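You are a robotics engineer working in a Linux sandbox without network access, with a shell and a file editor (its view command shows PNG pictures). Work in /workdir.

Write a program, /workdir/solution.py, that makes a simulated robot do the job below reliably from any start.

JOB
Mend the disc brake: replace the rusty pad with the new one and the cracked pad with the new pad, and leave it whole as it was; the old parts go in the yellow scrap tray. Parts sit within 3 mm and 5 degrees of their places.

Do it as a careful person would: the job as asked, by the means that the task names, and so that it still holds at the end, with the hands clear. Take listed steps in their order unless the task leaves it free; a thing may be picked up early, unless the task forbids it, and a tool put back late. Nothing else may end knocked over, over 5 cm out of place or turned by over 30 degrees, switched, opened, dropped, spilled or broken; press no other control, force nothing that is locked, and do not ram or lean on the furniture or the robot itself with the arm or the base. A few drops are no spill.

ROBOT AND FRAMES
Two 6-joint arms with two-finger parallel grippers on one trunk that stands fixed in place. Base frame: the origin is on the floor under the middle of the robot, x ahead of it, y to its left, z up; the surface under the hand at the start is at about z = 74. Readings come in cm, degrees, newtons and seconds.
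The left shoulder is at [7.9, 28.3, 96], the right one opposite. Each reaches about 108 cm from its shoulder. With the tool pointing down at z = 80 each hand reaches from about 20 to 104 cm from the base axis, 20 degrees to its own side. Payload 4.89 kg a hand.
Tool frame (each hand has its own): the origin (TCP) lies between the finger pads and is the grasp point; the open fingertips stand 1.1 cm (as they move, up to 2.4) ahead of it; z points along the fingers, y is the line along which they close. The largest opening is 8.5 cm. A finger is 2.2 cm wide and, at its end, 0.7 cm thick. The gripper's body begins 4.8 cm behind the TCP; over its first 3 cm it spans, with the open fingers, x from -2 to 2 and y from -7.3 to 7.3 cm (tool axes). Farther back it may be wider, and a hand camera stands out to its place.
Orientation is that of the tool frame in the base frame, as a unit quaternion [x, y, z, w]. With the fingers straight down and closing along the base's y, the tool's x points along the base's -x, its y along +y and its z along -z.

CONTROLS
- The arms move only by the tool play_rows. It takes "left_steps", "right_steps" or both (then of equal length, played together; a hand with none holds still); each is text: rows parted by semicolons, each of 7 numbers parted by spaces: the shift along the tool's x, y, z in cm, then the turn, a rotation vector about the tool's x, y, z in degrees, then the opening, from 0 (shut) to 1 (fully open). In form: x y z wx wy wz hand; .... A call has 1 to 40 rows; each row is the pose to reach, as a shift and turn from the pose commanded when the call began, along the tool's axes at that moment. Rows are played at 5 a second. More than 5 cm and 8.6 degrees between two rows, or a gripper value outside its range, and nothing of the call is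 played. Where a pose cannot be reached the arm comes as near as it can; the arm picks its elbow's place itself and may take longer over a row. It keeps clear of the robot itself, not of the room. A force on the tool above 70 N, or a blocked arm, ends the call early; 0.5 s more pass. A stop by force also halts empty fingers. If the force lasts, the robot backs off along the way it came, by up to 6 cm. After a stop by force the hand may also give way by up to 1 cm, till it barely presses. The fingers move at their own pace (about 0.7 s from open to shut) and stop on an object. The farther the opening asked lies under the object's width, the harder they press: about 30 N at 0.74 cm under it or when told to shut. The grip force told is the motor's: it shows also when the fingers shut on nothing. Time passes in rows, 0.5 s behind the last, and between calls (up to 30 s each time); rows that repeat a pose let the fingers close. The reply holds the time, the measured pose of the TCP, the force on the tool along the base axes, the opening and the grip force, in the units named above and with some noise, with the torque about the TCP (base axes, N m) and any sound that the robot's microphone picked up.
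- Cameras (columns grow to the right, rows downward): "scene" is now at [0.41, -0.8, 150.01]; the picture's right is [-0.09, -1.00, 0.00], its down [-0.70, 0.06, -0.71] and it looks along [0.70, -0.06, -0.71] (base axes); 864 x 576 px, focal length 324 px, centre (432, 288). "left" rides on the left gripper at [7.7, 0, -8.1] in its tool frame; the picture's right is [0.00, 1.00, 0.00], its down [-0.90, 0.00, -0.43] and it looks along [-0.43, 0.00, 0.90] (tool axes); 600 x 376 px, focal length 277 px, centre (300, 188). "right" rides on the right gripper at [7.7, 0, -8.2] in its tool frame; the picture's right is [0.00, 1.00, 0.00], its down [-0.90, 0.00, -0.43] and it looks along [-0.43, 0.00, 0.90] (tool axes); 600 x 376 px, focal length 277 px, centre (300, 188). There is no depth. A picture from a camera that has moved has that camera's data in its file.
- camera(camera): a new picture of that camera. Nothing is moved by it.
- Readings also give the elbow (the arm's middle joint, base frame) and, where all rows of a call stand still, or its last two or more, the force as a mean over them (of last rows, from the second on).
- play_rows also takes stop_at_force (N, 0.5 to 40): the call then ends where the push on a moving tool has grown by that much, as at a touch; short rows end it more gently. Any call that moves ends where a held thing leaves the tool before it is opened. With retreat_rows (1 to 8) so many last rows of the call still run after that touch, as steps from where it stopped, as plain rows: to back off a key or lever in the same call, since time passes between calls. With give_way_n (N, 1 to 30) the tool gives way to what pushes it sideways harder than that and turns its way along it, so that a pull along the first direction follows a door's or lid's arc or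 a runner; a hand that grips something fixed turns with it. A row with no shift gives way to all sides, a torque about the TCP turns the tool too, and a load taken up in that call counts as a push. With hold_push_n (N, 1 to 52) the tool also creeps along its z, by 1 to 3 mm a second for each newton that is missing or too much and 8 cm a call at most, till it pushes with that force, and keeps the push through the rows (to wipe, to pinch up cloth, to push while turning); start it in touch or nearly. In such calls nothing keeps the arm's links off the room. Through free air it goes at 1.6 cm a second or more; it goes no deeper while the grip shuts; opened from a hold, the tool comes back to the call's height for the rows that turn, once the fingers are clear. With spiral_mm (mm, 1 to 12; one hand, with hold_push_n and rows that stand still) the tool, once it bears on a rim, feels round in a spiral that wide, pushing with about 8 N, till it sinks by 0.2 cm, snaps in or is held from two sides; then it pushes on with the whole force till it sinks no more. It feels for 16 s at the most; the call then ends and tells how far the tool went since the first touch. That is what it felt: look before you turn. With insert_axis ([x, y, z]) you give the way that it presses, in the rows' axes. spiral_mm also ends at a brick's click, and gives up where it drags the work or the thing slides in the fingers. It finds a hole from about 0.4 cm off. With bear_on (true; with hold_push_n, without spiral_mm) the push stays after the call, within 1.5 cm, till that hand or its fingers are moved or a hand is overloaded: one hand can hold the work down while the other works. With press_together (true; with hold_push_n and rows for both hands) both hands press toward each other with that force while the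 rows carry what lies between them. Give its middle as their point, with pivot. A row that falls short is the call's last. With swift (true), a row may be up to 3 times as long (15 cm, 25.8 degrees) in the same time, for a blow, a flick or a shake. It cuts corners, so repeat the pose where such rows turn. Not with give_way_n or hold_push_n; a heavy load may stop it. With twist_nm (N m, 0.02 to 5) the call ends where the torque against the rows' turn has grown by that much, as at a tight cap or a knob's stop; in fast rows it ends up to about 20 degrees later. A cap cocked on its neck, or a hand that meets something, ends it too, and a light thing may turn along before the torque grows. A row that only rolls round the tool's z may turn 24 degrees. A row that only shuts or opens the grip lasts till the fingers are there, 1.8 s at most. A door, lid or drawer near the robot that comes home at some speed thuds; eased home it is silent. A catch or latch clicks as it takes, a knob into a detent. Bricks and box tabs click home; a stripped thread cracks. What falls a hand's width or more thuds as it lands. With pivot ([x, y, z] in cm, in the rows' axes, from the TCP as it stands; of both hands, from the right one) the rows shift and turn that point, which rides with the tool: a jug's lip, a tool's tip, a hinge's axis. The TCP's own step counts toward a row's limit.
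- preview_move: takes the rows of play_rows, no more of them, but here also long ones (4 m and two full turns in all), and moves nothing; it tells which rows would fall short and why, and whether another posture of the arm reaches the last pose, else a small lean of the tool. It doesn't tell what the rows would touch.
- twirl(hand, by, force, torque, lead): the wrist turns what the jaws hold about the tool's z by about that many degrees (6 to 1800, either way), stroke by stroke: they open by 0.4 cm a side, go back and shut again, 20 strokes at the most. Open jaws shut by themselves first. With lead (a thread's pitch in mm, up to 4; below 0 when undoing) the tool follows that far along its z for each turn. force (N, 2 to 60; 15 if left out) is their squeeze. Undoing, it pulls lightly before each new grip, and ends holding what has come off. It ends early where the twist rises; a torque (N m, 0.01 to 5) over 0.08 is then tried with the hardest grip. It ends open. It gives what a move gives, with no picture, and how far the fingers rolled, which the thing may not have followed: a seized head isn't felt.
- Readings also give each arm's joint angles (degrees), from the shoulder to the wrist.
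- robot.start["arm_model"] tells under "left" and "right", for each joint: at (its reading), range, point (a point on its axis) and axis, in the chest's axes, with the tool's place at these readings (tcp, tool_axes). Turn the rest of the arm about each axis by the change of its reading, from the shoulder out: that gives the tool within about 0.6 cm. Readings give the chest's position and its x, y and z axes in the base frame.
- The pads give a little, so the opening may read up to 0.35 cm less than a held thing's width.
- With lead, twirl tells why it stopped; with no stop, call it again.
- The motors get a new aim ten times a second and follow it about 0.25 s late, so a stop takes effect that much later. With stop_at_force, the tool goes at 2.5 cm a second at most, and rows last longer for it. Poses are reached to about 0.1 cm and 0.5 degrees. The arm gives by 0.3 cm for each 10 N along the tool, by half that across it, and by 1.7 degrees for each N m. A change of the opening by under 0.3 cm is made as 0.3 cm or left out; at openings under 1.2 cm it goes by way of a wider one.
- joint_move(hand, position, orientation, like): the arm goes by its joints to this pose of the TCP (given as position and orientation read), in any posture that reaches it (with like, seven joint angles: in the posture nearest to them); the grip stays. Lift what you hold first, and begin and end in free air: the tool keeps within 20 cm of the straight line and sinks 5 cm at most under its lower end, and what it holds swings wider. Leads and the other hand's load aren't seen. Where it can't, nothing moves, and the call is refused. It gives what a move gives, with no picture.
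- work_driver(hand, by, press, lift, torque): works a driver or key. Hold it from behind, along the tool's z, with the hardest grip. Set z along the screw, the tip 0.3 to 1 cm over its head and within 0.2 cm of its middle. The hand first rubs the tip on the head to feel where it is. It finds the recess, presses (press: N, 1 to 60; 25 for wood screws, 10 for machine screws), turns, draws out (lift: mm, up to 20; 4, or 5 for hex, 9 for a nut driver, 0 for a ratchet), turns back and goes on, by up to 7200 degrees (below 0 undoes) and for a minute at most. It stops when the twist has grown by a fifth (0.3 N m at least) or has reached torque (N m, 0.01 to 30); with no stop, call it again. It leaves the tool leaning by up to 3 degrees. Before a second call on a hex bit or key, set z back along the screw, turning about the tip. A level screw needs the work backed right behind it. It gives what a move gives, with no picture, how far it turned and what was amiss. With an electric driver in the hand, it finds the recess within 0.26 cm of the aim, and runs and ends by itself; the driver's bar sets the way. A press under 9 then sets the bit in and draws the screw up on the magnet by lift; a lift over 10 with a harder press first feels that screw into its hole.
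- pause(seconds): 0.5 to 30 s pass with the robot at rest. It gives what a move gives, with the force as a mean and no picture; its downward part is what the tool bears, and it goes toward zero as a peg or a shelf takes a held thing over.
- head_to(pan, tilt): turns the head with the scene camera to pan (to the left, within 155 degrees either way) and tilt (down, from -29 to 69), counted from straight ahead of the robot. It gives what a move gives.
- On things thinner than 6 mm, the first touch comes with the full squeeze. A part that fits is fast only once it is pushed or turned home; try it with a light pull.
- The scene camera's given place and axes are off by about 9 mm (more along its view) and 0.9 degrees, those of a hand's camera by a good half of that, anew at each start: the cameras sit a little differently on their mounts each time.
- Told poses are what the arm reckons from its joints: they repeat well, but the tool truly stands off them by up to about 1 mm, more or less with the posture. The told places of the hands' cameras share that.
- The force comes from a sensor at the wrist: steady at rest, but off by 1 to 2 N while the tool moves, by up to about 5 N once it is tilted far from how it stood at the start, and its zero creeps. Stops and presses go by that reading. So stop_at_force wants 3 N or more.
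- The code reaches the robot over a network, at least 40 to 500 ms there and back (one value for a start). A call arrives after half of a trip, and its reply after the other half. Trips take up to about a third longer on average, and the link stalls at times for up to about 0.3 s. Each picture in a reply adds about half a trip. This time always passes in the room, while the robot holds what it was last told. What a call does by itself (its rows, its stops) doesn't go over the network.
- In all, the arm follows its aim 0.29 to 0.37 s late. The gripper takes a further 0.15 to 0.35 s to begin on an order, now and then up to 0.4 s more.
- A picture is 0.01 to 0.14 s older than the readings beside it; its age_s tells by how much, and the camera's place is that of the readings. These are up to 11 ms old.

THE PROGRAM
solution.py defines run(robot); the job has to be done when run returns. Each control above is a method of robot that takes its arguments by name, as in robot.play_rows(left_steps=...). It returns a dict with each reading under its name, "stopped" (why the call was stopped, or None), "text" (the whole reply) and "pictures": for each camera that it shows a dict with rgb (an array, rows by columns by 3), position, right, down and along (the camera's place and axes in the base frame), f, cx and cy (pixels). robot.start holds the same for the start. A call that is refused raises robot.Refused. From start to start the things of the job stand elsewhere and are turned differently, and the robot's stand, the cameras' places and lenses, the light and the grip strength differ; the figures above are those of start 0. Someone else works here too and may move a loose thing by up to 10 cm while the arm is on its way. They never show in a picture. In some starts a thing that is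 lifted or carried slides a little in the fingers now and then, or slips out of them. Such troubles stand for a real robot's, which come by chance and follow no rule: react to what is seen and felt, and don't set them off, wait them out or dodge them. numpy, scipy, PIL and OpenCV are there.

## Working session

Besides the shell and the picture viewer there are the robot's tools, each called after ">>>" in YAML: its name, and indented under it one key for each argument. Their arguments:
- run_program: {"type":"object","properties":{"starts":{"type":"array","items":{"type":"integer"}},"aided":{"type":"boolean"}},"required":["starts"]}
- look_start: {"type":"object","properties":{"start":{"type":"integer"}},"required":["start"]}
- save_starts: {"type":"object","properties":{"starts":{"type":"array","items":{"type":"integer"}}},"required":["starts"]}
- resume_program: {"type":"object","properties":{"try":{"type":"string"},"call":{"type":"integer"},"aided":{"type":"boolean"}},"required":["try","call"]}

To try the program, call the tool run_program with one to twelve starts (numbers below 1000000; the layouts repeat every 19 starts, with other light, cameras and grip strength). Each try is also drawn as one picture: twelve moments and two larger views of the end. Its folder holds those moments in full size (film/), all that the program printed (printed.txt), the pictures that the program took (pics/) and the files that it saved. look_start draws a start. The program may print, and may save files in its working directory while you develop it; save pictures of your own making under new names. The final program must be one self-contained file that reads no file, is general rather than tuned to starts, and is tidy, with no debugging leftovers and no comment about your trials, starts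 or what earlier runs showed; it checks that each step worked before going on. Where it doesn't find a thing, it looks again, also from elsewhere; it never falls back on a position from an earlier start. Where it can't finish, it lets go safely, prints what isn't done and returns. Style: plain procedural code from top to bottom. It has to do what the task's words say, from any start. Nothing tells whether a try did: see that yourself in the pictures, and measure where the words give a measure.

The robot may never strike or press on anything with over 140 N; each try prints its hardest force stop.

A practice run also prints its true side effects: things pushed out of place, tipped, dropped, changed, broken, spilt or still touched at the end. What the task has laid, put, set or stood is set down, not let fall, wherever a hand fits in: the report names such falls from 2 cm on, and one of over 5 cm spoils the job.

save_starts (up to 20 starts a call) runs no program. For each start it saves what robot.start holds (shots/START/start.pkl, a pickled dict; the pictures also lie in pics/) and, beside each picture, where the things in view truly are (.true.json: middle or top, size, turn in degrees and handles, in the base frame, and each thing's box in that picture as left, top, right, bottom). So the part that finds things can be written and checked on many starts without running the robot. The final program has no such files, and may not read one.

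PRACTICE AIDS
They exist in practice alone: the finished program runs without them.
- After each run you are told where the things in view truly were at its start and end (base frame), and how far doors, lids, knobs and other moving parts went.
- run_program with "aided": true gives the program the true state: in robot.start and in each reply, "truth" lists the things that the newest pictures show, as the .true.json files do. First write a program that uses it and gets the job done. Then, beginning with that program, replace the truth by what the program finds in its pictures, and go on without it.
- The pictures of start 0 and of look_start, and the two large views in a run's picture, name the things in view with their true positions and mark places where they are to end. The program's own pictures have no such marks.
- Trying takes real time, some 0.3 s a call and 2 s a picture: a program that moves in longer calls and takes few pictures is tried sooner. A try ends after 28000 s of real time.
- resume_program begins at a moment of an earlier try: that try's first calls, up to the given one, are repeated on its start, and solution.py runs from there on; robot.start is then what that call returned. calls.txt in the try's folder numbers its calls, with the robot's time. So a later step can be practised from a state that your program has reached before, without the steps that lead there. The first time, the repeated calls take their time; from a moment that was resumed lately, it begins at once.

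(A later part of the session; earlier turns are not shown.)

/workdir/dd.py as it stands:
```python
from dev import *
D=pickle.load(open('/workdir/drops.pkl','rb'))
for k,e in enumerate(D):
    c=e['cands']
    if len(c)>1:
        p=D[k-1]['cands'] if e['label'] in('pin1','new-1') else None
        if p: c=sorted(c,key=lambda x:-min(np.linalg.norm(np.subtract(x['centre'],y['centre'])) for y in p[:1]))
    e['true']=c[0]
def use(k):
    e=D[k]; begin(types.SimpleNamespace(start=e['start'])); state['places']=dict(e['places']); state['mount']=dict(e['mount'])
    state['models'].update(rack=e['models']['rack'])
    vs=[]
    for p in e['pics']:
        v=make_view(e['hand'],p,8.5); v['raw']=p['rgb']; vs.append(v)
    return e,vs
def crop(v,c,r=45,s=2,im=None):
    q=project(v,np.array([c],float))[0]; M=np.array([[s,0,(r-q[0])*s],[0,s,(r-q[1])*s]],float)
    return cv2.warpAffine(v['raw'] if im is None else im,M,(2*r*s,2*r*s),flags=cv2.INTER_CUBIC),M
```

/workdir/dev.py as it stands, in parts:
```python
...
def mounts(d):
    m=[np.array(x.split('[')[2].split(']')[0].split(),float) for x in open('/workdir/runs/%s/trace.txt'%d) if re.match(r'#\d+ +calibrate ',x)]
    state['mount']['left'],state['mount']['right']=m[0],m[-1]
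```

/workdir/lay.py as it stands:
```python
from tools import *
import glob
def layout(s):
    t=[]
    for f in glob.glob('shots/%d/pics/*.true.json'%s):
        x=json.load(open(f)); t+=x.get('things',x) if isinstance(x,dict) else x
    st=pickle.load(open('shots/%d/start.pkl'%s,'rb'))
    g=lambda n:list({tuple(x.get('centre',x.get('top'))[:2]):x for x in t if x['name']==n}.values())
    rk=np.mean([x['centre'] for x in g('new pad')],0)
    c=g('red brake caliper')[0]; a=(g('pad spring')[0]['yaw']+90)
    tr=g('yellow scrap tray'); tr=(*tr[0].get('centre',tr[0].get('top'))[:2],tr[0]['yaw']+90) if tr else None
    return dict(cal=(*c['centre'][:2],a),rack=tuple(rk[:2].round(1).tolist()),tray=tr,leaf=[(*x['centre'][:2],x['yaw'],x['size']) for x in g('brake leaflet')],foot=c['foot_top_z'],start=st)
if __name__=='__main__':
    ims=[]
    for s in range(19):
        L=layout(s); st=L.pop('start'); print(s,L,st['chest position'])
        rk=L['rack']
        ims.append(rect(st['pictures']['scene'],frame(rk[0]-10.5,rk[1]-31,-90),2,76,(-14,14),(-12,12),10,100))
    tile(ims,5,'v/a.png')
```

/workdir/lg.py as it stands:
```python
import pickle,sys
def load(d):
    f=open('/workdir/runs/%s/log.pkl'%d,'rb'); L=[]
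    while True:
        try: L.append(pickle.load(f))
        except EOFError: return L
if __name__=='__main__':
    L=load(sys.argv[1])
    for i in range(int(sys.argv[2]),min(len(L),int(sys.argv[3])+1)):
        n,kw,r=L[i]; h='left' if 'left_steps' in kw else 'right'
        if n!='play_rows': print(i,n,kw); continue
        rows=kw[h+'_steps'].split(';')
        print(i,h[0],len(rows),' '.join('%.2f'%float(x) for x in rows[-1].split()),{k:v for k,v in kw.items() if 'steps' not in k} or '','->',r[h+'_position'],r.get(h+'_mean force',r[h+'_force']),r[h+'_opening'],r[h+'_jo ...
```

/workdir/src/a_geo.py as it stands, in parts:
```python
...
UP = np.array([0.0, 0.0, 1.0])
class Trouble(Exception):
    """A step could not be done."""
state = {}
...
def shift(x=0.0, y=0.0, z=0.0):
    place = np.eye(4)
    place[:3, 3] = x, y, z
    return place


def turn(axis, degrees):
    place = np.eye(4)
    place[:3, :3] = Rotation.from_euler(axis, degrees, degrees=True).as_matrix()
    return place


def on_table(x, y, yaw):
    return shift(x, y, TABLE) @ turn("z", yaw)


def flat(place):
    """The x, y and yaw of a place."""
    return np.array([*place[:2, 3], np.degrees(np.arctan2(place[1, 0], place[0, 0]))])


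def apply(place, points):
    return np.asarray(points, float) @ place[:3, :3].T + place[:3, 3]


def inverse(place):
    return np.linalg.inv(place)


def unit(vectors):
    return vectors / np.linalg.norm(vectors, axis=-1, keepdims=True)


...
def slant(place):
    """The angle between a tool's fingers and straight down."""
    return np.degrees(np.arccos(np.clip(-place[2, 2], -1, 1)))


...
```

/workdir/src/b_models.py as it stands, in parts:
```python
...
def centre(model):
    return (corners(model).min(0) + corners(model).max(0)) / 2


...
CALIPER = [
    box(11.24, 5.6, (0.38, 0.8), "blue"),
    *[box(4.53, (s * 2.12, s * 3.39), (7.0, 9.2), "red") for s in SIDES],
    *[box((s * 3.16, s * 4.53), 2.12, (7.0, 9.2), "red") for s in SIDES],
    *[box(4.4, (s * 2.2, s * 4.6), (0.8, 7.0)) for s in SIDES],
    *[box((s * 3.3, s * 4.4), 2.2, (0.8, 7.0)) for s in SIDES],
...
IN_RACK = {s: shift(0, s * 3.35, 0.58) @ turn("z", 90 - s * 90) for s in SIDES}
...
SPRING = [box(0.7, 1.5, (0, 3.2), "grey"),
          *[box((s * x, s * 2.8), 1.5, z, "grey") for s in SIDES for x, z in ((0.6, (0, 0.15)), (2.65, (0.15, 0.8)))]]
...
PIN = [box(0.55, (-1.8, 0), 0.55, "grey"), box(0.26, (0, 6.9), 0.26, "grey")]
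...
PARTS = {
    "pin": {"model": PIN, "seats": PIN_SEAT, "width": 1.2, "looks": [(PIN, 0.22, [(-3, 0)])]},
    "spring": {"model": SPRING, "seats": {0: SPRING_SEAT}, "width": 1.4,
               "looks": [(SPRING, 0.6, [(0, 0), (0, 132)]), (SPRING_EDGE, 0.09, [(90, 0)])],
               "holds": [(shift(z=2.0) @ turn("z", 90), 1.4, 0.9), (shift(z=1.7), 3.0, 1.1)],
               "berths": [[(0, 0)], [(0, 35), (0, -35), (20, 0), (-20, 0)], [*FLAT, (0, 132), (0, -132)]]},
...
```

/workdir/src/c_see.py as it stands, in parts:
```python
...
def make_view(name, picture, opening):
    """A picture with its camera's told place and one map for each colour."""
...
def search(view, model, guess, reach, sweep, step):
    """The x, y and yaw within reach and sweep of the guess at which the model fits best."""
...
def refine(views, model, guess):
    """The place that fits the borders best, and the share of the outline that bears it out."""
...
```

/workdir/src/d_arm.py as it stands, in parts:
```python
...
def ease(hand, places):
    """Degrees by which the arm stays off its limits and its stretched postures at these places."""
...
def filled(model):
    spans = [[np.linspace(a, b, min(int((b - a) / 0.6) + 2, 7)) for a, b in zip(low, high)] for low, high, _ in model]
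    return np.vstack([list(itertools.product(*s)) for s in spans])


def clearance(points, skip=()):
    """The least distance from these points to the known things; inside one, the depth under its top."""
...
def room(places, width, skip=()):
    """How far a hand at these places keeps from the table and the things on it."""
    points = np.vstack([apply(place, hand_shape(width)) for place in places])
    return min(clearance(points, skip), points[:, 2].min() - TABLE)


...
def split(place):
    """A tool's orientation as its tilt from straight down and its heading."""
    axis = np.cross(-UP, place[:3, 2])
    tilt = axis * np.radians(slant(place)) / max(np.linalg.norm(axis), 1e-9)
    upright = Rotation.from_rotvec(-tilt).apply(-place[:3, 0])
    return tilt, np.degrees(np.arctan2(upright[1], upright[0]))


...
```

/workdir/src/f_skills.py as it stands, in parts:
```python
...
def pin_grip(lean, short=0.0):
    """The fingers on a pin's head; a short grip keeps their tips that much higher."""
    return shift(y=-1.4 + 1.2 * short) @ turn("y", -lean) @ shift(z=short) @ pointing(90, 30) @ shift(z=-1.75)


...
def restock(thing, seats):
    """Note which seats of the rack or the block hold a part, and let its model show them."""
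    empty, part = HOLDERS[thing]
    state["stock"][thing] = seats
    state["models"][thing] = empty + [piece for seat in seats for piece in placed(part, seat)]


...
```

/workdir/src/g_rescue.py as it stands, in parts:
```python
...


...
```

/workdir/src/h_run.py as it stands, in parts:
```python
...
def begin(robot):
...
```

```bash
        spots.sort(key=lambda spot: -round(apart(tray @ laid_in_tray(*spot, 90, 90) @ mid, state["places"]["old pad"] @ mid)))
        with contextlib.suppress(Trouble):
            return choose(options(spots[:2]), "lay the pads side by side")
    return choose(options(spots), "take the old pad to the tray")


def in_tray(place):
    """Whether an old pad at this place lies wholly within the tray; if so it is noted there."""
    if place is None or (abs(apply(inverse(state["places"]["tray"]) @ place, corners(OLD_PAD))[:, :2]) > (9.4, 7.4)).any():
        return False
    state["places"]["old pad"] = place
    return True


def scrap_pad(side):
    hand, grip, way, tilt = plan_scrap(side)
    park(other(hand))
    lift_out(hand, grasp(hand, "caliper", PAD_SEAT[side], grip, "old pad"), 7.5)
    tray = hover(hand, "tray", shift(z=13) @ laid_in_tray(*way, tilt) @ grip)
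    above = max(lower(hand, tray @ laid_in_tray(*way, tilt) @ grip, spare=3), 0)
    for tilt in np.linspace(tilt, 72, 4)[1:]:
        if not move(hand, tray @ shift(z=above) @ laid_in_tray(*way, tilt) @ grip, step=0.5, guard=8, rest=0):
            break
    release(hand)
    state["astray"] = (tray @ laid_in_tray(*way, 90) @ shift(*centre(OLD_PAD)))[:3, 3]
    if not in_tray(find_part("old pad")):
        raise Trouble("the old pad doesn't lie in the tray")


def seat_pad(hand, seat):
    """Work the held pad in at the caliper's rim, past the disc's edge and down to its seat."""
    place, zero = enter(hand, seat @ shift(y=-0.6), 6.45, (0.07, 0, 0))
    place = place @ shift(y=0.6)
    for outward, tilt in ((0.3, 6), (0.55, 9), (0.15, 4), (0.8, 12)):
        for z in (5.6, 4.1):
            carry_to(hand, place @ shift(0, outward, z) @ turn("x", tilt), step=0.2, guard=7, rest=3)
            place = place @ shift(x=GIVE * felt(hand, place, zero)[0, 0])
        for z in (held_at(hand, place)[2], 3.3, 2.2, 1.2, -0.6):
            free = carry_to(hand, place @ shift(0, 0.05, z), step=0.2, guard=7, rest=3)
            place = place @ shift(*GIVE * felt(hand, place, zero)[0, :2])
            if z < 0 and free or not free and held_at(hand, place)[2] < 1.2:
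                return
        carry_to(hand, place @ shift(0, -0.1, 5.6), step=0.4)
    raise Trouble("the new pad doesn't go down to its seat")


def fit_pad(side):
    hand, thing, kept, grip = plan_fit("new pad", side)
    park(other(hand))
    lift_out(hand, take(hand, thing, kept, grip, "new pad"), 3)
    seat_pad(hand, hover(hand, "caliper", shift(z=10.5) @ PAD_SEAT[side] @ grip) @ PAD_SEAT[side])
    release(hand)
    if abs(feel_top("new pad", side)) > 0.6:
        raise Trouble("the new pad doesn't sit in its seat")


X
cat > src/g_rescue.py <<'X'
# ---------------------------------------------------------------- parts that have gone astray

def holder():
    return next((hand for hand in HANDS if state["held"][hand]), None)


def stray_grips(kind, place):
    """The grips that have room on a part at a place, each with its width and gap; the most upright first."""
    state["places"]["stray"], state["models"]["stray"] = place, PARTS[kind]["model"]
    grips = []
    for hold, width, depth in PARTS[kind]["holds"]:
        ways = [hold @ turn("y", roll) @ turn("z", flip) for roll in range(0, 360, 15) for flip in (0, 180)]
        for angle, way in sorted(((slant(place @ way), way) for way in ways), key=lambda entry: entry[0]):
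            for ahead in np.arange(depth, -np.tan(np.radians(angle)), -0.1) if angle < 55 else ():
                grip = way @ shift(z=ahead - fingertips(width))
                if room([place @ grip @ shift(z=-back) for back in (0, 3, 7)], width) > 0.02:
                    grips.append((grip, width, room([shift(z=0.6) @ place @ grip], width, ["stray"])))
                    break
    del state["places"]["stray"]
    return grips


def plan_berth(kind, holds):
    """Of holds (hand, grip, width, gap, poses to reach) the best, and where to set the part down with it."""
    model = PARTS[kind]["model"]
    areas = [free_spots()[:6]]
    if kind == "old pad":
        areas.insert(0, [state["places"]["tray"] @ shift(x, 0, z) for z in (0.4, 1.9) for x in (3.8, -3.8, 2.5, -2.5, 0)])

    def options(spots, tilts):
        for (hand, grip, width, gap, poses), (x, y) in itertools.product(holds, tilts):
            tilted = turn("y", y) @ turn("x", x) @ shift(*-centre(model))
            resting = shift(z=-apply(tilted, corners(model))[:, 2].min()) @ tilted
            for spot, yaw in itertools.product(spots, (0, 180, 90, 270)) if slant(resting @ grip) < 55 else ():
                berth = spot @ turn("z", yaw) @ resting
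                lifted = shift(z=0.6) @ berth
                free = min(clearance(apply(lifted, filled(model))), room([lifted @ grip], width))
                if free > 0.3:
                    yield (hand, grip, width, berth), hand, [*poses, berth @ grip, shift(z=13) @ berth @ grip], min(gap, free) + 0.01

    for spots, tilts in itertools.product(areas, PARTS[kind]["berths"]):
        with contextlib.suppress(Trouble):
            return choose(options(spots, tilts), "set it down")
    raise Trouble(f"no arm has the reach and the room to put the {kind} right")


def pick(hand, kind, place, grip, width):
    """Grip a part that lies anyhow, going in along the fingers."""
    call_on(hand, width + GAP)
    lead = -7 * (place @ grip)[:3, 2]
    travel(hand, shift(*lead + 3 * UP) @ place @ grip)
    if close_on(hand, kind, place, grip, lead, width) is None:
        raise Trouble(f"the {kind} can't be gripped where it lies")


def pick_up(kind, place):
    holds = [(hand, grip, width, gap, [place @ grip, shift(z=13) @ place @ grip])
             for grip, width, gap in stray_grips(kind, place) for hand in HANDS]
    hand, grip, width, _ = plan_berth(kind, [hold for hold in holds if hold[3] > 0 and ease(hold[0], hold[4]) > 6])
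    pick(hand, kind, place, grip, width)


def put_away(hand):
    """Lift the held spring or pad clear and set it down as near to how the job needs it as the grip allows."""
    kind, grip = state["held"][hand]["kind"], inverse(state["held"][hand]["at"])
    lift_out(hand, load_on(hand, np.eye(4)), apart(raised(hand, tool(hand)), tool(hand)) + 0.5)
    berth = plan_berth(kind, [(hand, grip, reading(hand, "opening"), 1, [])])[3]
    travel(hand, shift(z=7) @ berth @ grip)
    lower(hand, berth @ grip, spare=7)
    release(hand, 7)


def ready(kind, side, place):
    """Whether the job can go on with a part that lies at this place; if so it is noted there."""
    if kind == "old pad":
        return in_tray(place)
    if slant(place) < 168:
        return False
    for seat in IN_RACK.values() if kind == "new pad" else ():
        if agree(place, state["places"]["rack"] @ seat, 0.7, 10):
            restock("rack", [kept for kept in state["stock"]["rack"] if kept is not seat] + [seat])
            return True
    if place[2, 3] < TABLE + 0.5 and clearance(apply(place, filled(PARTS[kind]["model"]))) > 2:
        state["places"][kind] = on_table(*flat(place))
        with contextlib.suppress(Trouble):
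            return bool(plan_fit(kind, side))
        del state["places"][kind]
    return False


def fetch(kind, side, trust_touch):
    """One round of putting the spring or a pad right: "seated", "ready" or "lost" once that is known."""
    if not holder():
        seat, guess = state["places"]["caliper"] @ PARTS[kind]["seats"][side], None
        if np.linalg.norm(state["astray"][:2] - seat[:2, 3]) < 8:
            height = feel_top(kind, side)
            if abs(height) < 0.6:
                return "seated"
            guess = seat @ shift(z=height) if height > 0 and trust_touch else None
        if kind == "old pad":
            call_on("right", 8.5)
            locate("right", "tray")
        place = find_part(kind, guess)
        if place is None:
            return "lost"
        state["astray"] = apply(place, centre(PARTS[kind]["model"]))
        if ready(kind, side, place):
            return "ready"
        pick_up(kind, place)
    put_away(holder())
    return None


def pick_pin(place):
    """Grip a pin that lies anyhow by its head."""
    def options():
        for lean, short in itertools.product((0, 10, -10, 20, -20, 30, -30), (0, 0.3, 0.6)):
            pose = level @ pin_grip(lean, short)
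            yield (pin_grip(lean, short), short), "right", [pose, shift(z=10) @ pose], room([pose], 1.2) + 0.1

    level, across = place.copy(), unit(np.cross(place[:3, 1], UP) + 1e-9)
    level[:3, 0], level[:3, 2] = across, np.cross(across, place[:3, 1])
    grip, short = choose(options(), "pick the pin up")
    pick("right", "pin", level, grip, 1.2)
    state["held"]["right"]["short"] = short
    lift_out("right", load_on("right", np.eye(4)), 3)


def fetch_pin(side):
    """One round of bringing a pin to its groove, out of its hole or from where it fell."""
    seat = state["places"]["caliper"] @ PIN_SEAT[side]
    x, y, z = apply(inverse(seat), state["astray"])
    if np.hypot(x, z) < 1.2 and y > -5:
        if holder():
            release("right")
        state["astray"] = apply(seat, (0, -8, 0))
        pull_pin(side, max(-y, 0))
    elif not holder():
        clear_hands()
        place = find_part("pin")
        if place is None:
            return "lost"
        state["astray"] = place[:3, 3]
        pick_pin(place)
    lay_pin(side)
    return "ready"


def recover(kind, side):
    """Put right a part that has gone astray: "seated" in the caliper, "ready" where it is kept, or "lost"."""
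    for attempt in range(8):
        try:
            outcome = fetch_pin(side) if kind == "pin" else fetch(kind, side, attempt % 2 == 0)
            if outcome:
                return outcome
        except Trouble as trouble:
            print(f"while fetching the {kind}: {trouble}")
    return "lost"


X
cat > src/h_run.py <<'X'
# ---------------------------------------------------------------- the job

# Each step: its name, what does it, its part and side, and how that part is to end.
JOB = [
    ("take out the first pin", remove_pin, "pin", -1, "ready"),
    ("take out the second pin", remove_pin, "pin", 1, "ready"),
    ("take out the spring", remove_spring, "spring", 0, "ready"),
    ("put the first old pad in the tray", scrap_pad, "old pad", 1, "ready"),
    ("fit the first new pad", fit_pad, "new pad", 1, "seated"),
    ("put the second old pad in the tray", scrap_pad, "old pad", -1, "ready"),
    ("fit the second new pad", fit_pad, "new pad", -1, "seated"),
    ("put back the spring", refit_spring, "spring", 0, "seated"),
    ("put back the second pin", refit_pin, "pin", 1, "seated"),
    ("put back the first pin", refit_pin, "pin", -1, "seated"),
]


def begin(robot):
    state.clear()
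    state.update(robot=robot, reply=robot.start, arms={}, places={}, stock={}, hole={}, grooves={},
                 steadied=None, snapped=False, astray=None, grip=dict.fromkeys(HANDS, 1.0), held=dict.fromkeys(HANDS),
                 mount={name: np.zeros(6) for name in (*HANDS, "scene")},
                 models={"caliper": CALIPER, "tray": TRAY, **{kind: part["model"] for kind, part in PARTS.items()}})
    restock("rack", list(IN_RACK.values()))
    restock("block", [])
    chest = shift(*robot.start["chest position"])
    chest[:3, :3] = np.transpose(robot.start["chest axes"])
    for hand in HANDS:
        model = {key: np.array(value) for key, value in robot.start["arm_model"][hand].items()}
        real = np.linalg.norm(model["axis"], axis=1) > 0.5
        end = shift(*model["tcp"])
        end[:3, :3] = model["tool_axes"].T
        state["arms"][hand] = {"at": model["at"][real], "range": model["range"][real], "tool": chest @ end,
                               "point": apply(chest, model["point"][real]),
                               "axis": unit(model["axis"][real] @ chest[:3, :3].T)}


def surveyed():
    for _ in range(3):
        try:
            survey()
            return True
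        except Trouble as trouble:
            print(f"while looking round: {trouble}")
    return False


def carry_out(name, step, kind, side, aim):
    """Do a step, and again after any trouble; give how its part ended, or None if it would not be done."""
    for attempt in range(5):
        state["astray"] = None
        try:
            step(side)
            return aim
        except Trouble as trouble:
            print(f"{name}: {trouble}")
        if state["astray"] is not None:
            outcome = recover(kind, side)
            if outcome in (aim, "lost"):
                return outcome
        elif attempt:
            with contextlib.suppress(Trouble):
                for hand in HANDS:
                    clear_hands()
                    set_fingers(hand, 8.5)
                    calibrate_hand(hand)
                clear_hands()
    return None


def withdraw():
    """Set down whatever is still held, and take both hands clear."""
    hand = holder()
    if hand:
        with contextlib.suppress(Trouble):
            nudge(hand, np.eye(4), (TABLE - tool(hand)[2, 3]) * UP, step=0.3, guard=3, rest=0)
            release(hand)
    for action in (lambda: park("right"), let_caliper_go):
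        with contextlib.suppress(Trouble):
            action()


def run(robot):
    begin(robot)
    undone = [entry[0] for entry in JOB]
    for name, step, kind, side, aim in JOB if surveyed() else ():
        outcome = carry_out(name, step, kind, side, aim)
        if outcome == aim:
            undone.remove(name)
        elif holder() or (kind, outcome) != ("old pad", "lost"):
            break
    withdraw()
    print("not done: " + "; ".join(undone) if undone else "the brake is mended")
X
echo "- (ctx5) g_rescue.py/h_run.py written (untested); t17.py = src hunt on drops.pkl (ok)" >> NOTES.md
cat > t5.py <<'X'
from dev import *
import sys
_choose=choose
last={}
def choose(options,what):
    seen=[]
    def tap():
        for o in options: seen.append(o); yield o
    c=_choose(tap(),what)
    o=[o for o in seen if o[0] is c][0]; last['m']='(e%d g%.1f)'%(ease(o[1],o[2]),o[3]); return c
import dev; dev.choose=choose
def hp(g):
    z=g[:3,2]; return '%+d/%d'%(round(split(g)[1]),round(np.degrees(np.arccos(-z[2]))))
for s in range(19):
    setup(s); state['bench']=state['places']['rack']; t=time.time(); o=str(s)
    def T(f,fmt):
        try: r=f(); return ' '+fmt(r)+last['m']
        except Trouble as e: return ' FAIL:'+str(e)[34:]
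    o+=T(lambda:pin_lean(1),lambda r:'pin%d'%r)
    for side in SIDES: o+=T(lambda:groove(side),lambda r:restock('block',state['stock']['block']+[r[0]]) or 'gr%d/%d/%.1f'%(r[0][0,0],r[1],r[2]))
    o+=T(plan_spring,lambda r:state['places'].update(spring=r[2]) or 'spr '+r[0][0]+hp(r[1])+'%s'%(inverse(state['bench'])@r[2])[:2,3].round())
    for side in (1,-1):
        o+=T(lambda:plan_scrap(side),lambda r:state['places'].update({'old pad':state['places']['tray']@laid_in_tray(*r[2],90)}) or 'old '+r[0][0]+hp(r[1])+'q%d s%d t%d'%(*r[2][:2],r[3]))
        o+=T(lambda:plan_fit('new pad',side),lambda r:restock('rack',[k for k in state['stock']['rack'] if k is not r[2]]) or 'new '+r[0][0]+hp(r[3]))
    o+=T(lambda:plan_fit('spring',0),lambda r:'spr '+r[0][0]+hp(r[3]))
    print(o,'%.1fs'%(time.time()-t))
X
python t5.py
```

```text
0 pin20(e68 g5.5) gr1/15/0.0(e62 g0.8) gr1/15/0.0(e61 g0.8) spr l-90/0[-13.   0.](e60 g1.7) old r+90/25q0 s-1 t30(e34 g1.4) new l-90/15(e62 g7.0) old r-90/25q0 s1 t30(e44 g2.2) new l+90/15(e61 g3.7) spr l-90/0(e60 g1.7) 0.3s
1 pin20(e34 g3.8) gr1/15/0.0(e62 g0.8) gr1/22/0.0(e62 g0.6) spr l-90/0[-13.   0.](e44 g1.7) old l-90/25q1 s-1 t55(e32 g1.1) new l-90/15(e60 g7.3) old l+90/35q1 s1 t55(e29 g0.7) new l+90/15(e53 g5.2) spr l-90/0(e44 g1.7) 2.3s
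2 pin20(e67 g4.7) gr1/15/0.0(e61 g0.8) gr1/15/0.0(e61 g0.8) spr l-90/0[-13.   0.](e46 g1.7) old r+90/35q0 s-1 t30(e41 g1.8) new l-90/15(e40 g7.3) old r-90/25q0 s1 t55(e33 g2.2) new l+90/15(e41 g4.4) spr l-90/0(e46 g1.7) 1.5s
3 pin20(e57 g5.8) gr1/15/0.0(e58 g0.8) gr1/15/0.0(e58 g0.8) spr l-90/0[-13.   0.](e37 g1.7) old r+90/25q0 s-1 t30(e43 g1.4) new l-90/15(e53 g7.3) old r+90/25q0 s1 t30(e38 g1.4) new l+90/15(e46 g7.3) spr l-90/0(e37 g1.7) 0.3s
4 pin20(e59 g5.9) gr-1/-15/0.0(e57 g0.8) gr-1/-22/0.6(e53 g0.6) spr l-90/0[-13.   0.](e34 g1.7) old r+90/25q0 s-1 t30(e37 g1.4) new l-90/15(e49 g7.3) old r-90/25q0 s1 t30(e41 g2.2) new l+90/15(e42 g7.3) spr l-90/0(e34 g1.7) 0.5s
5 pin20(e48 g6.7) gr1/6/0.0(e59 g0.7) gr1/6/0.0(e59 g0.6) spr l-90/8[-13.   0.](e36 g1.5) old r+90/35q0 s-1 t30(e28 g1.8) new l-90/15(e48 g7.2) old l+90/15q0 s1 t55(e34 g0.7) new l+90/15(e37 g7.3) spr l-90/8(e36 g1.5) 2.7s
6 pin20(e67 g4.7) gr1/15/0.0(e61 g0.8) gr1/15/0.0(e61 g0.8) spr l-90/0[-13.   0.](e42 g1.7) old r+90/35q0 s-1 t30(e41 g1.8) new l-90/15(e37 g7.2) old r-90/25q2 s-1 t30(e29 g2.2) new l+90/15(e38 g5.8) spr l-90/0(e42 g1.7) 0.7s
7 pin20(e54 g4.9) gr1/15/0.0(e63 g0.8) gr1/15/0.0(e63 g0.7) spr l-90/0[-13.   0.](e43 g1.7) old r+90/45q0 s-1 t30(e32 g2.1) new l-90/15(e44 g7.3) old l+90/25q0 s1 t55(e40 g1.4) new l+90/15(e43 g6.8) spr l-90/0(e43 g1.7) 1.4s
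8 pin20(e77 g4.7) gr1/15/0.0(e58 g0.8) gr1/15/0.0(e58 g0.8) spr r+90/0[-13.   0.](e42 g1.7) old r+90/25q0 s-1 t30(e46 g1.4) new r+90/35(e35 g5.7) old r-90/25q2 s-1 t30(e42 g2.2) new r-90/25(e38 g3.0) spr r+90/0(e42 g1.7) 1.0s
9 pin20(e63 g4.7) gr1/15/0.0(e63 g0.8) gr1/15/0.0(e63 g0.8) spr l-90/0[-13.   0.](e40 g1.7) old r+90/35q0 s-1 t30(e41 g1.8) new l+90/15(e45 g6.6) old r-90/25q0 s1 t30(e40 g2.2) new l-90/15(e46 g2.9) spr l-90/0(e40 g1.7) 0.7s
10 pin20(e67 g5.3) gr1/15/0.0(e62 g0.8) gr1/15/0.0(e61 g0.8) spr l-90/0[-13.   0.](e58 g1.7) old r+90/25q2 s-1 t30(e42 g1.4) new l-90/15(e62 g7.2) old r-90/25q2 s1 t30(e43 g2.2) new l+90/15(e60 g6.2) spr l-90/0(e58 g1.7) 0.4s
11 pin20(e48 g6.2) gr1/15/0.0(e60 g0.8) gr1/15/0.0(e60 g0.8) spr l-90/0[-13.   0.](e28 g1.7) old l-90/25q0 s-1 t55(e36 g2.2) new l-90/15(e48 g7.1) old l+90/25q0 s1 t68(e32 g1.4) new l+90/15(e40 g7.1) spr l-90/0(e28 g1.7) 3.9s
12 pin20(e61 g6.7) gr1/15/0.0(e58 g0.8) gr1/15/0.0(e58 g0.8) spr l-90/15[-13.   0.](e33 g1.4) old r+90/25q2 s-1 t30(e43 g1.4) new l-90/15(e32 g7.3) old r-90/25q2 s1 t30(e43 g2.2) new l+90/25(e35 g4.7) spr l-90/15(e33 g1.4) 1.1s
13 pin20(e64 g5.9) gr1/15/0.0(e63 g0.8) gr1/15/0.0(e63 g0.8) spr l-90/0[-13.   0.](e59 g1.7) old r+90/25q0 s-1 t30(e42 g1.4) new l-90/15(e65 g7.3) old r-90/25q2 s-1 t30(e43 g2.2) new l+90/15(e62 g7.3) spr l-90/0(e59 g1.7) 0.3s
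14 pin20(e64 g4.7) gr1/15/0.0(e60 g0.8) gr1/15/0.0(e60 g0.8) spr l-90/0[-13.   0.](e44 g1.7) old r+90/25q0 s-1 t30(e34 g1.4) new l-90/15(e33 g7.3) old r-90/25q2 s-1 t30(e42 g2.2) new l+90/15(e29 g5.7) spr l-90/0(e44 g1.7) 0.4s
15 pin20(e47 g6.7) gr1/15/0.0(e61 g0.8) gr1/15/0.0(e61 g0.8) spr l-90/8[-13.   0.](e35 g1.5) old l-90/25q0 s-1 t55(e28 g2.2) new l-90/15(e40 g7.1) old l+90/15q0 s1 t68(e26 g0.7) new l+90/15(e34 g6.6) spr l-90/8(e35 g1.5) 3.5s
16 pin20(e61 g4.7) gr1/15/0.0(e63 g0.8) gr1/15/0.0(e63 g0.8) spr l-90/0[-13.   0.](e60 g1.7) old r+90/35q0 s-1 t30(e32 g1.8) new l-90/15(e53 g7.3) old r-90/25q0 s1 t30(e28 g2.2) new l+90/15(e52 g4.2) spr l-90/0(e60 g1.7) 0.6s
17 pin20(e60 g6.7) gr1/15/0.0(e60 g0.8) gr1/15/0.0(e60 g0.8) spr l-90/8[-13.   0.](e29 g1.5) old r+90/35q0 s-1 t30(e32 g1.8) new l-90/15(e35 g7.2) old r-90/25q0 s1 t30(e28 g2.2) new l+90/15(e28 g7.3) spr l-90/8(e29 g1.5) 1.0s
18 pin20(e59 g6.7) gr1/15/0.0(e60 g0.8) gr1/15/0.0(e60 g0.8) spr l-90/0[-13.   0.](e43 g1.7) old r+90/35q2 s-1 t30(e31 g1.8) new l-90/15(e53 g6.7) old r-90/35q2 s1 t30(e36 g2.4) new l+90/15(e49 g3.3) spr l-90/0(e43 g1.7) 0.9s
```

```bash
cd /workdir; cat > t18.py <<'X'
# rescue planner on the drop data set
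import dd,sys
from dd import *
KIND={'old':'old pad','new':'new pad','spr':'spring','pin':'pin'}
F=pickle.load(open('good.pkl','rb'))
import dev
got={}
def fake(hand,kind,place,grip,width): got.update(hand=hand,grip=grip,width=width,place=place); raise Trouble('ok')
dev.pick=fake
for k in sorted(F):
    e=D[k]; kind=KIND[e['label'][:3]]
    if e['label'][:3] not in sys.argv[1]: continue
    begin(types.SimpleNamespace(start=e['start'])); state['places']=dict(e['places']); state['places'].pop('spring',0); state['bench']=state['places']['rack']
    if kind=='new pad': restock('rack',[IN_RACK[-1]] if e['label']=='new1' else []); state['models']['caliper']=CALIPER[:-1]
    p=F[k]; o='%d %s'%(k,e['label'])
    for step in range(4):
        t=time.time(); got.clear()
        o+=' | sl%.0f z%.1f'%(180-slant(p),apply(p,centre(PARTS[kind]['model']))[2]-74)
        if kind!='pin' and ready(kind,1 if kind!='spring' else 0,p): o+=' READY'; break
        try: pick_pin(p) if kind=='pin' else pick_up(kind,p)
        except Trouble as ex:
            if str(ex)!='ok': o+=' FAIL '+str(ex)[30:]; break
        o+=' %s w%.1f t%.0f gap%.2f'%(got['hand'][0],got['width'],slant(got['place']@got['grip']),room([got['place']@got['grip']],got['width']))
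        if kind=='pin': break
        b=plan_berth(kind,[(got['hand'],got['grip'],got['width'],1,[])])[3]
        o+='>t%.0f %.0fs'%(slant(b@got['grip']),time.time()-t); p=b
    print(o,flush=True)
X
cat > t19.py <<'X'
# spring sightings in old runs with the new model
from dev import *
import os
for d in sorted(os.listdir('runs')):
    if not d.startswith(('025','023')): continue
    L=lg.load(d); begin(types.SimpleNamespace(start=L[0][2])); mounts(d)
    ns=[int(x.split()[0][1:]) for x in open('runs/%s/trace.txt'%d) if re.match(r'#\d+ +sight \w+ spring',x)]
    prev=[x for x in open('runs/%s/trace.txt'%d)]
    for n in ns:
        _,kw,r=L[n]; c=kw['camera']; last=[x[2] for x in L[:n] if 'left_position' in x[2]][-1]
        v=make_view(c,r['pictures'][c],last[c+'_opening']); T=r.get('truth'); T=T.get('things',T) if isinstance(T,dict) else T
        T=[x for x in T or [] if x['name']=='pad spring']
        if not T: continue
        tr=on_table(*T[0]['centre'][:2],T[0]['yaw']+90)
        if abs(flat(tr)[2])>90: tr=tr@turn('z',180)
        o=d
        for off in ((.3,.2,1),(6,-5,10)):
            g=tr@shift(*off[:2])@turn('z',off[2]); m=SPRING
            gs=[search(v,m,flat(g),*w)[0] for w in ((0.8,2,.25),(11,25,.3))]
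            for p,sh in (refine([v],m,x) for x in gs): o+='  %s %.2f'%(flat(inverse(tr)@p).round(2),sh)
        print(o,flush=True)
X
export OMP_NUM_THREADS=1 OPENBLAS_NUM_THREADS=1; (python t18.py spr,old,new,pin > o1.txt 2>&1 &  python t19.py > o2.txt 2>&1; wait); cat o1.txt o2.txt
```

```text
0 pin-1 | sl3 z0.5 FAIL oom to pick the pin up
1 pin1 | sl34 z2.5 FAIL oom to pick the pin up
3 old1 | sl92 z2.8 r w6.5 t17 gap0.50>t15 29s | sl90 z2.6 READY
4 old-1 | sl71 z2.5 r w6.2 t34 gap0.09>t15 9s | sl90 z1.1 READY
5 new1 | sl41 z6.3 l w6.2 t4 gap0.78>t45 11s | sl0 z4.3 READY
6 new-1 | sl57 z10.1 l w6.2 t12 gap0.04>t45 11s | sl0 z4.3 READY
7 pin-1 | sl3 z0.5 r w1.2 t27 gap0.19
8 pin1 | sl3 z0.5 FAIL oom to pick the pin up
9 spring | sl90 z1.5 l w1.4 t45 gap0.09>t45 2s | sl0 z1.6 READY
10 old1 | sl87 z2.9 l w1.8 t33 gap0.39>t15 12s | sl90 z1.1 READY
12 new1 | sl44 z3.8 l w6.2 t3 gap0.34>t45 16s | sl0 z4.3 READY
13 new-1 | sl103 z1.1 l w6.2 t3 gap0.12>t15 7s | sl90 z0.7 l w6.2 t45 gap0.08>t45 4s | sl0 z4.3 READY
14 pin-1 | sl36 z2.6 r w1.2 t17 gap0.58
15 pin1 | sl3 z0.5 FAIL oom to pick the pin up
18 old-1 | sl89 z1.1 READY
19 new1 | sl90 z0.7 l w6.2 t45 gap0.04>t45 11s | sl0 z4.3 READY
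20 new-1 | sl33 z12.1 r w1.4 t28 gap0.80>t30 4s | sl0 z4.3 READY
22 pin1 | sl3 z0.5 r w1.2 t27 gap0.19
23 spring | sl44 z11.8 l w1.4 t31 gap0.48>t30 4s | sl0 z1.6 READY
24 pin-1 | sl67 z1.9 r w1.2 t9 gap0.65
25 pin1 | sl3 z0.5 FAIL oom to pick the pin up
26 spring | sl90 z1.5 l w1.4 t0 gap0.13>t0 4s | sl90 z1.5 l w1.4 t45 gap0.09>t45 2s | sl0 z1.6 READY
27 old1 | sl73 z2.4 r w1.8 t13 gap0.58>t30 9s | sl90 z1.1 READY
28 old-1 | sl76 z2.3 r w6.2 t14 gap0.06>t0 9s | sl90 z1.1 READY
29 new1 | sl90 z0.7 l w6.2 t45 gap0.04>t45 10s | sl0 z4.3 READY
30 new-1 | sl18 z12.3 l w1.4 t12 gap1.60>t30 3s | sl0 z4.3 READY
31 pin-1 | sl3 z0.5 r w1.2 t27 gap0.19
32 pin1 | sl3 z0.5 r w1.2 t27 gap0.19
33 spring | sl0 z1.6 READY
34 old1 | sl88 z1.1 READY
35 old-1 | sl84 z2.8 r w6.2 t27 gap0.09>t0 9s | sl90 z1.1 READY
37 new-1 | sl85 z2.2 r w1.8 t42 gap0.26>t45 8s | sl0 z4.3 READY
38 pin-1 | sl25 z1.1 FAIL oom to pick the pin up
39 pin1 | sl3 z0.5 FAIL oom to pick the pin up
40 spring | sl132 z1.6 l w1.4 t48 gap0.08>t48 5s | sl132 z1.6 l w1.4 t48 gap0.08>t48 5s | sl132 z1.6 l w1.4 t48 gap0.08>t48 5s | sl132 z1.6 l w1.4 t48 gap0.08>t48 5s
41 old1 | sl70 z2.7 r w6.2 t20 gap0.07>t0 11s | sl90 z1.1 READY
42 old-1 | sl103 z1.5 READY
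43 new1 | sl90 z0.7 l w6.2 t45 gap0.04>t45 12s | sl0 z4.3 READY
44 new-1 | sl57 z10.1 l w6.2 t12 gap0.18>t45 9s | sl0 z4.3 READY
45 pin-1 | sl62 z1.4 r w1.2 t39 gap0.00
46 pin1 | sl3 z0.5 r w1.2 t27 gap0.19
47 spring | sl0 z1.6 l w1.4 t15 gap0.58>t15 3s | sl0 z1.6 READY
48 old1 | sl97 z2.2 READY
50 new1 | sl1 z13.7 l w6.2 t14 gap3.57>t15 2s | sl0 z4.3 READY
51 new-1 | sl1 z4.7 l w6.2 t1 gap0.62>t0 5s | sl0 z4.3 READY
52 pin-1 | sl3 z0.5 r w1.2 t27 gap0.00
53 pin1 | sl28 z2.6 FAIL oom to pick the pin up
54 spring | sl132 z1.6 l w1.4 t48 gap0.08>t48 4s | sl132 z1.6 l w1.4 t48 gap0.08>t48 5s | sl132 z1.6 l w1.4 t48 gap0.08>t48 5s | sl132 z1.6 l w1.4 t48 gap0.08>t48 5s
55 old1 | sl72 z2.5 r w1.8 t12 gap0.74>t30 13s | sl90 z1.1 READY
56 old-1 | sl75 z2.4 r w6.2 t3 gap0.05>t15 13s | sl90 z1.1 READY
57 new1 | sl19 z4.3 l w6.2 t4 gap0.62>t15 7s | sl0 z4.3 READY
58 new-1 | sl57 z10.1 l w6.2 t12 gap0.13>t45 9s | sl0 z4.3 READY
59 pin-1 | sl70 z0.8 r w1.2 t26 gap0.05
60 pin1 | sl155 z1.2 r w1.2 t21 gap0.61
62 old1 | sl68 z2.6 r w6.5 t24 gap0.08>t15 11s | sl90 z1.1 READY
63 old-1 | sl92 z1.7 READY
64 new1 | sl57 z3.2 l w6.2 t13 gap0.06>t45 13s | sl0 z4.3 READY
65 new-1 | sl87 z10.0 l w6.2 t42 gap0.10>t45 4s | sl0 z4.3 READY
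023_start12  [-0.08  0.17 -1.27] 0.76  [-0.08  0.18 -1.34] 0.72  [ 5.65 -4.15 13.72] 0.00  [-0.08  0.15 -0.64] 0.76
023_start14  [-0.11 -0.28 -0.03] 0.77  [-0.11 -0.28 -0.03] 0.77  [ 5.94 -4.65  4.41] 0.00  [-0.11 -0.28 -0.03] 0.78
023_start15  [-0.06  0.07  0.08] 0.60  [-0.05  0.07  0.06] 0.63  [ 5.69 -4.26  4.41] 0.00  [-0.05  0.07  0.03] 0.64
023_start16  [-0.08  0.13 -1.1 ] 0.79  [-0.08  0.13 -0.91] 0.77  [ 5.5  -4.4  11.86] 0.00  [-0.07  0.13 -0.95] 0.77
023_start18  [-0.06  0.06  0.05] 0.83  [-0.06  0.06  0.04] 0.83  [ 6.44 -4.29 11.86] 0.00  [-0.06  0.06  0.14] 0.82
023_start6  [ 0.03 -0.18 -0.92] 0.78  [ 0.03 -0.18 -0.91] 0.78  [ 5.41 -5.81  8.14] 0.00  [ 0.03 -0.18 -0.92] 0.78
023_start6  [-0.01 -0.09 -0.21] 0.75  [-0.01 -0.09 -0.15] 0.75  [ 6.15 -5.17  4.9 ] 0.13  [-0.01 -0.09 -0.14] 0.75
023_start6  [-0.01 -0.14 -0.14] 0.84  [-0.   -0.14 -0.13] 0.85  [ 6.95 -4.88 -3.65] 0.37  [-0.01 -0.14 -0.14] 0.84
025_start21  [ 0.06 -0.04  0.05] 0.78  [ 0.06 -0.04  0.06] 0.77  [ 6.59 -4.19  8.14] 0.00  [ 0.06 -0.04  0.04] 0.77
025_start22  [-0.17 -0.   -0.31] 0.81  [-0.18 -0.01 -0.35] 0.84  [ 4.88 -5.82  1.41] 0.17  [-0.18 -0.   -0.36] 0.82
025_start24  [ 0.12  0.09 -0.54] 0.82  [ 0.12  0.09 -0.55] 0.82  [ 6.52 -3.96  6.28] 0.00  [ 0.12  0.09 -0.54] 0.82
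025_start26  [ 0.04 -0.06 -0.12] 0.78  [ 0.04 -0.06 -0.08] 0.81  [ 5.35 -5.95  4.41] 0.00  [ 0.04 -0.06 -0.11] 0.80
025_start28  [ 0.09  0.07 -0.72] 0.82  [ 0.09  0.06 -0.76] 0.84  [ 4.94 -5.78  4.41] 0.00  [ 0.09  0.07 -0.77] 0.82
025_start30  [-0.13 -0.08  0.09] 0.77  [-0.13 -0.08  0.1 ] 0.78  [ 6.   -4.8   6.28] 0.00  [-0.13 -0.08  0.1 ] 0.77
025_start35  [-0.07  0.05 -0.03] 0.76  [-0.08  0.06 -0.02] 0.74  [ 4.97 -6.07 15.59] 0.00  [-0.07  0.06 -0.07] 0.71
```

```bash
cd /workdir; cat > t20.py <<'X'
import dd,sys
from dd import *
F=pickle.load(open('good.pkl','rb'))
for k in (0,1,8,15,25,38,39,53):
    e=D[k]
    begin(types.SimpleNamespace(start=e['start'])); state['places']=dict(e['places']); state['places'].pop('spring',0)
    place=F[k]; level, across = place.copy(), unit(np.cross(place[:3, 1], UP) + 1e-9)
    level[:3, 0], level[:3, 2] = across, np.cross(across, place[:3, 1])
    print(k,level[:3,3],level[:3,1],{n:round(clearance(apply(place,filled(PIN)),[m for m in state['places'] if m!=n]),1) for n in state['places']})
    print('   ',[(l,s,round(room([level@pin_grip(l,s)],1.2),2),round(ease('right',[level@pin_grip(l,s)])),round(ease('left',[level@pin_grip(l,s)]))) for l in (0,20,-20) for s in (0,.6)])
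print(state['arms']['right']['range'])
X
python t20.py | sed 's/np.float64//g'
```

```text
0 [82.48 -8.26 74.62] [-0.62 -0.78 -0.05] {'caliper': (14.4), 'rack': (27.8), 'block': (6.5), 'tray': (1.8)}
    [(0, 0, (-0.37), -1, -1), (0, 0.6, (0.19), -1, -1), (20, 0, (-1.0), -1, -1), (20, 0.6, (-0.47), -1, -1), (-20, 0, (-1.0), -1, 46), (-20, 0.6, (-0.47), 7, 47)]
1 [ 74.15 -10.67  75.42] [-0.17 -0.89  0.42] {'caliper': (17.6), 'rack': (30.3), 'block': (2.3), 'tray': (0.5)}
    [(0, 0, (-2.41), 6, 35), (0, 0.6, (-1.56), 12, 35), (20, 0, (-3.3), -1, 36), (20, 0.6, (-2.48), -1, 36), (-20, 0, (-3.3), 38, 38), (-20, 0.6, (-2.48), 38, 39)]
8 [83.04 -5.97 74.62] [ 0.62 -0.78 -0.05] {'caliper': (9.1), 'rack': (25.7), 'block': (6.2), 'tray': (-0.3)}
    [(0, 0, (-0.37), 57, 67), (0, 0.6, (-0.21), 56, 65), (20, 0, (-1.02), 24, 59), (20, 0.6, (-0.47), 22, 58), (-20, 0, (-1.0), 69, 72), (-20, 0.6, (-0.47), 69, 70)]
15 [89.36 -1.93 74.62] [-0.45  0.89 -0.05] {'caliper': (1.5), 'rack': (17.0), 'block': (7.3), 'tray': (6.9)}
    [(0, 0, (-0.37), -1, -1), (0, 0.6, (0.19), -1, -1), (20, 0, (-1.0), 46, -1), (20, 0.6, (-0.47), 47, -1), (-20, 0, (-1.0), -1, -1), (-20, 0.6, (-0.47), -1, -1)]
25 [ 78.07 -10.65  74.62] [ 0.81  0.58 -0.05] {'caliper': (11.8), 'rack': (27.9), 'block': (2.0), 'tray': (2.0)}
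    [(0, 0, (-0.37), 78, 47), (0, 0.6, (-0.29), 79, 46), (20, 0, (-1.0), 83, 66), (20, 0.6, (-0.47), 83, 66), (-20, 0, (-1.72), 60, -1), (-20, 0.6, (-2.06), 60, -1)]
38 [75.44  6.59 74.93] [0.61 0.79 0.07] {'caliper': (0.3), 'rack': (14.5), 'block': (0.1), 'tray': (14.9)}
    [(0, 0, (-1.47), 73, 56), (0, 0.6, (-1.26), 73, 56), (20, 0, (-1.41), 88, 60), (20, 0.6, (-0.67), 87, 60), (-20, 0, (-1.59), 55, 52), (-20, 0.6, (-1.51), 55, 51)]
39 [101.22  -1.59  74.62] [-0.55  0.84 -0.05] {'caliper': (3.9), 'rack': (23.0), 'block': (16.9), 'tray': (14.1)}
    [(0, 0, (-0.37), -1, -1), (0, 0.6, (0.19), -1, -1), (20, 0, (-1.0), -1, -1), (20, 0.6, (-0.47), -1, -1), (-20, 0, (-1.0), -1, -1), (-20, 0.6, (-0.47), -1, -1)]
53 [ 77.65 -13.28  75.66] [-0.16  0.91  0.37] {'caliper': (12.1), 'rack': (33.3), 'block': (5.8), 'tray': (-0.1)}
    [(0, 0, (-1.36), 40, -1), (0, 0.6, (-0.53), 40, -1), (20, 0, (-2.27), 35, -1), (20, 0.6, (-1.47), 35, -1), (-20, 0, (-2.27), 47, -1), (-20, 0.6, (-1.47), 47, -1)]
[[-170.  170.]
 [ -95.  112.]
 [   2.  164.]
 [ -66.  273.]
 [-170.  170.]
 [-175.  175.]]
```

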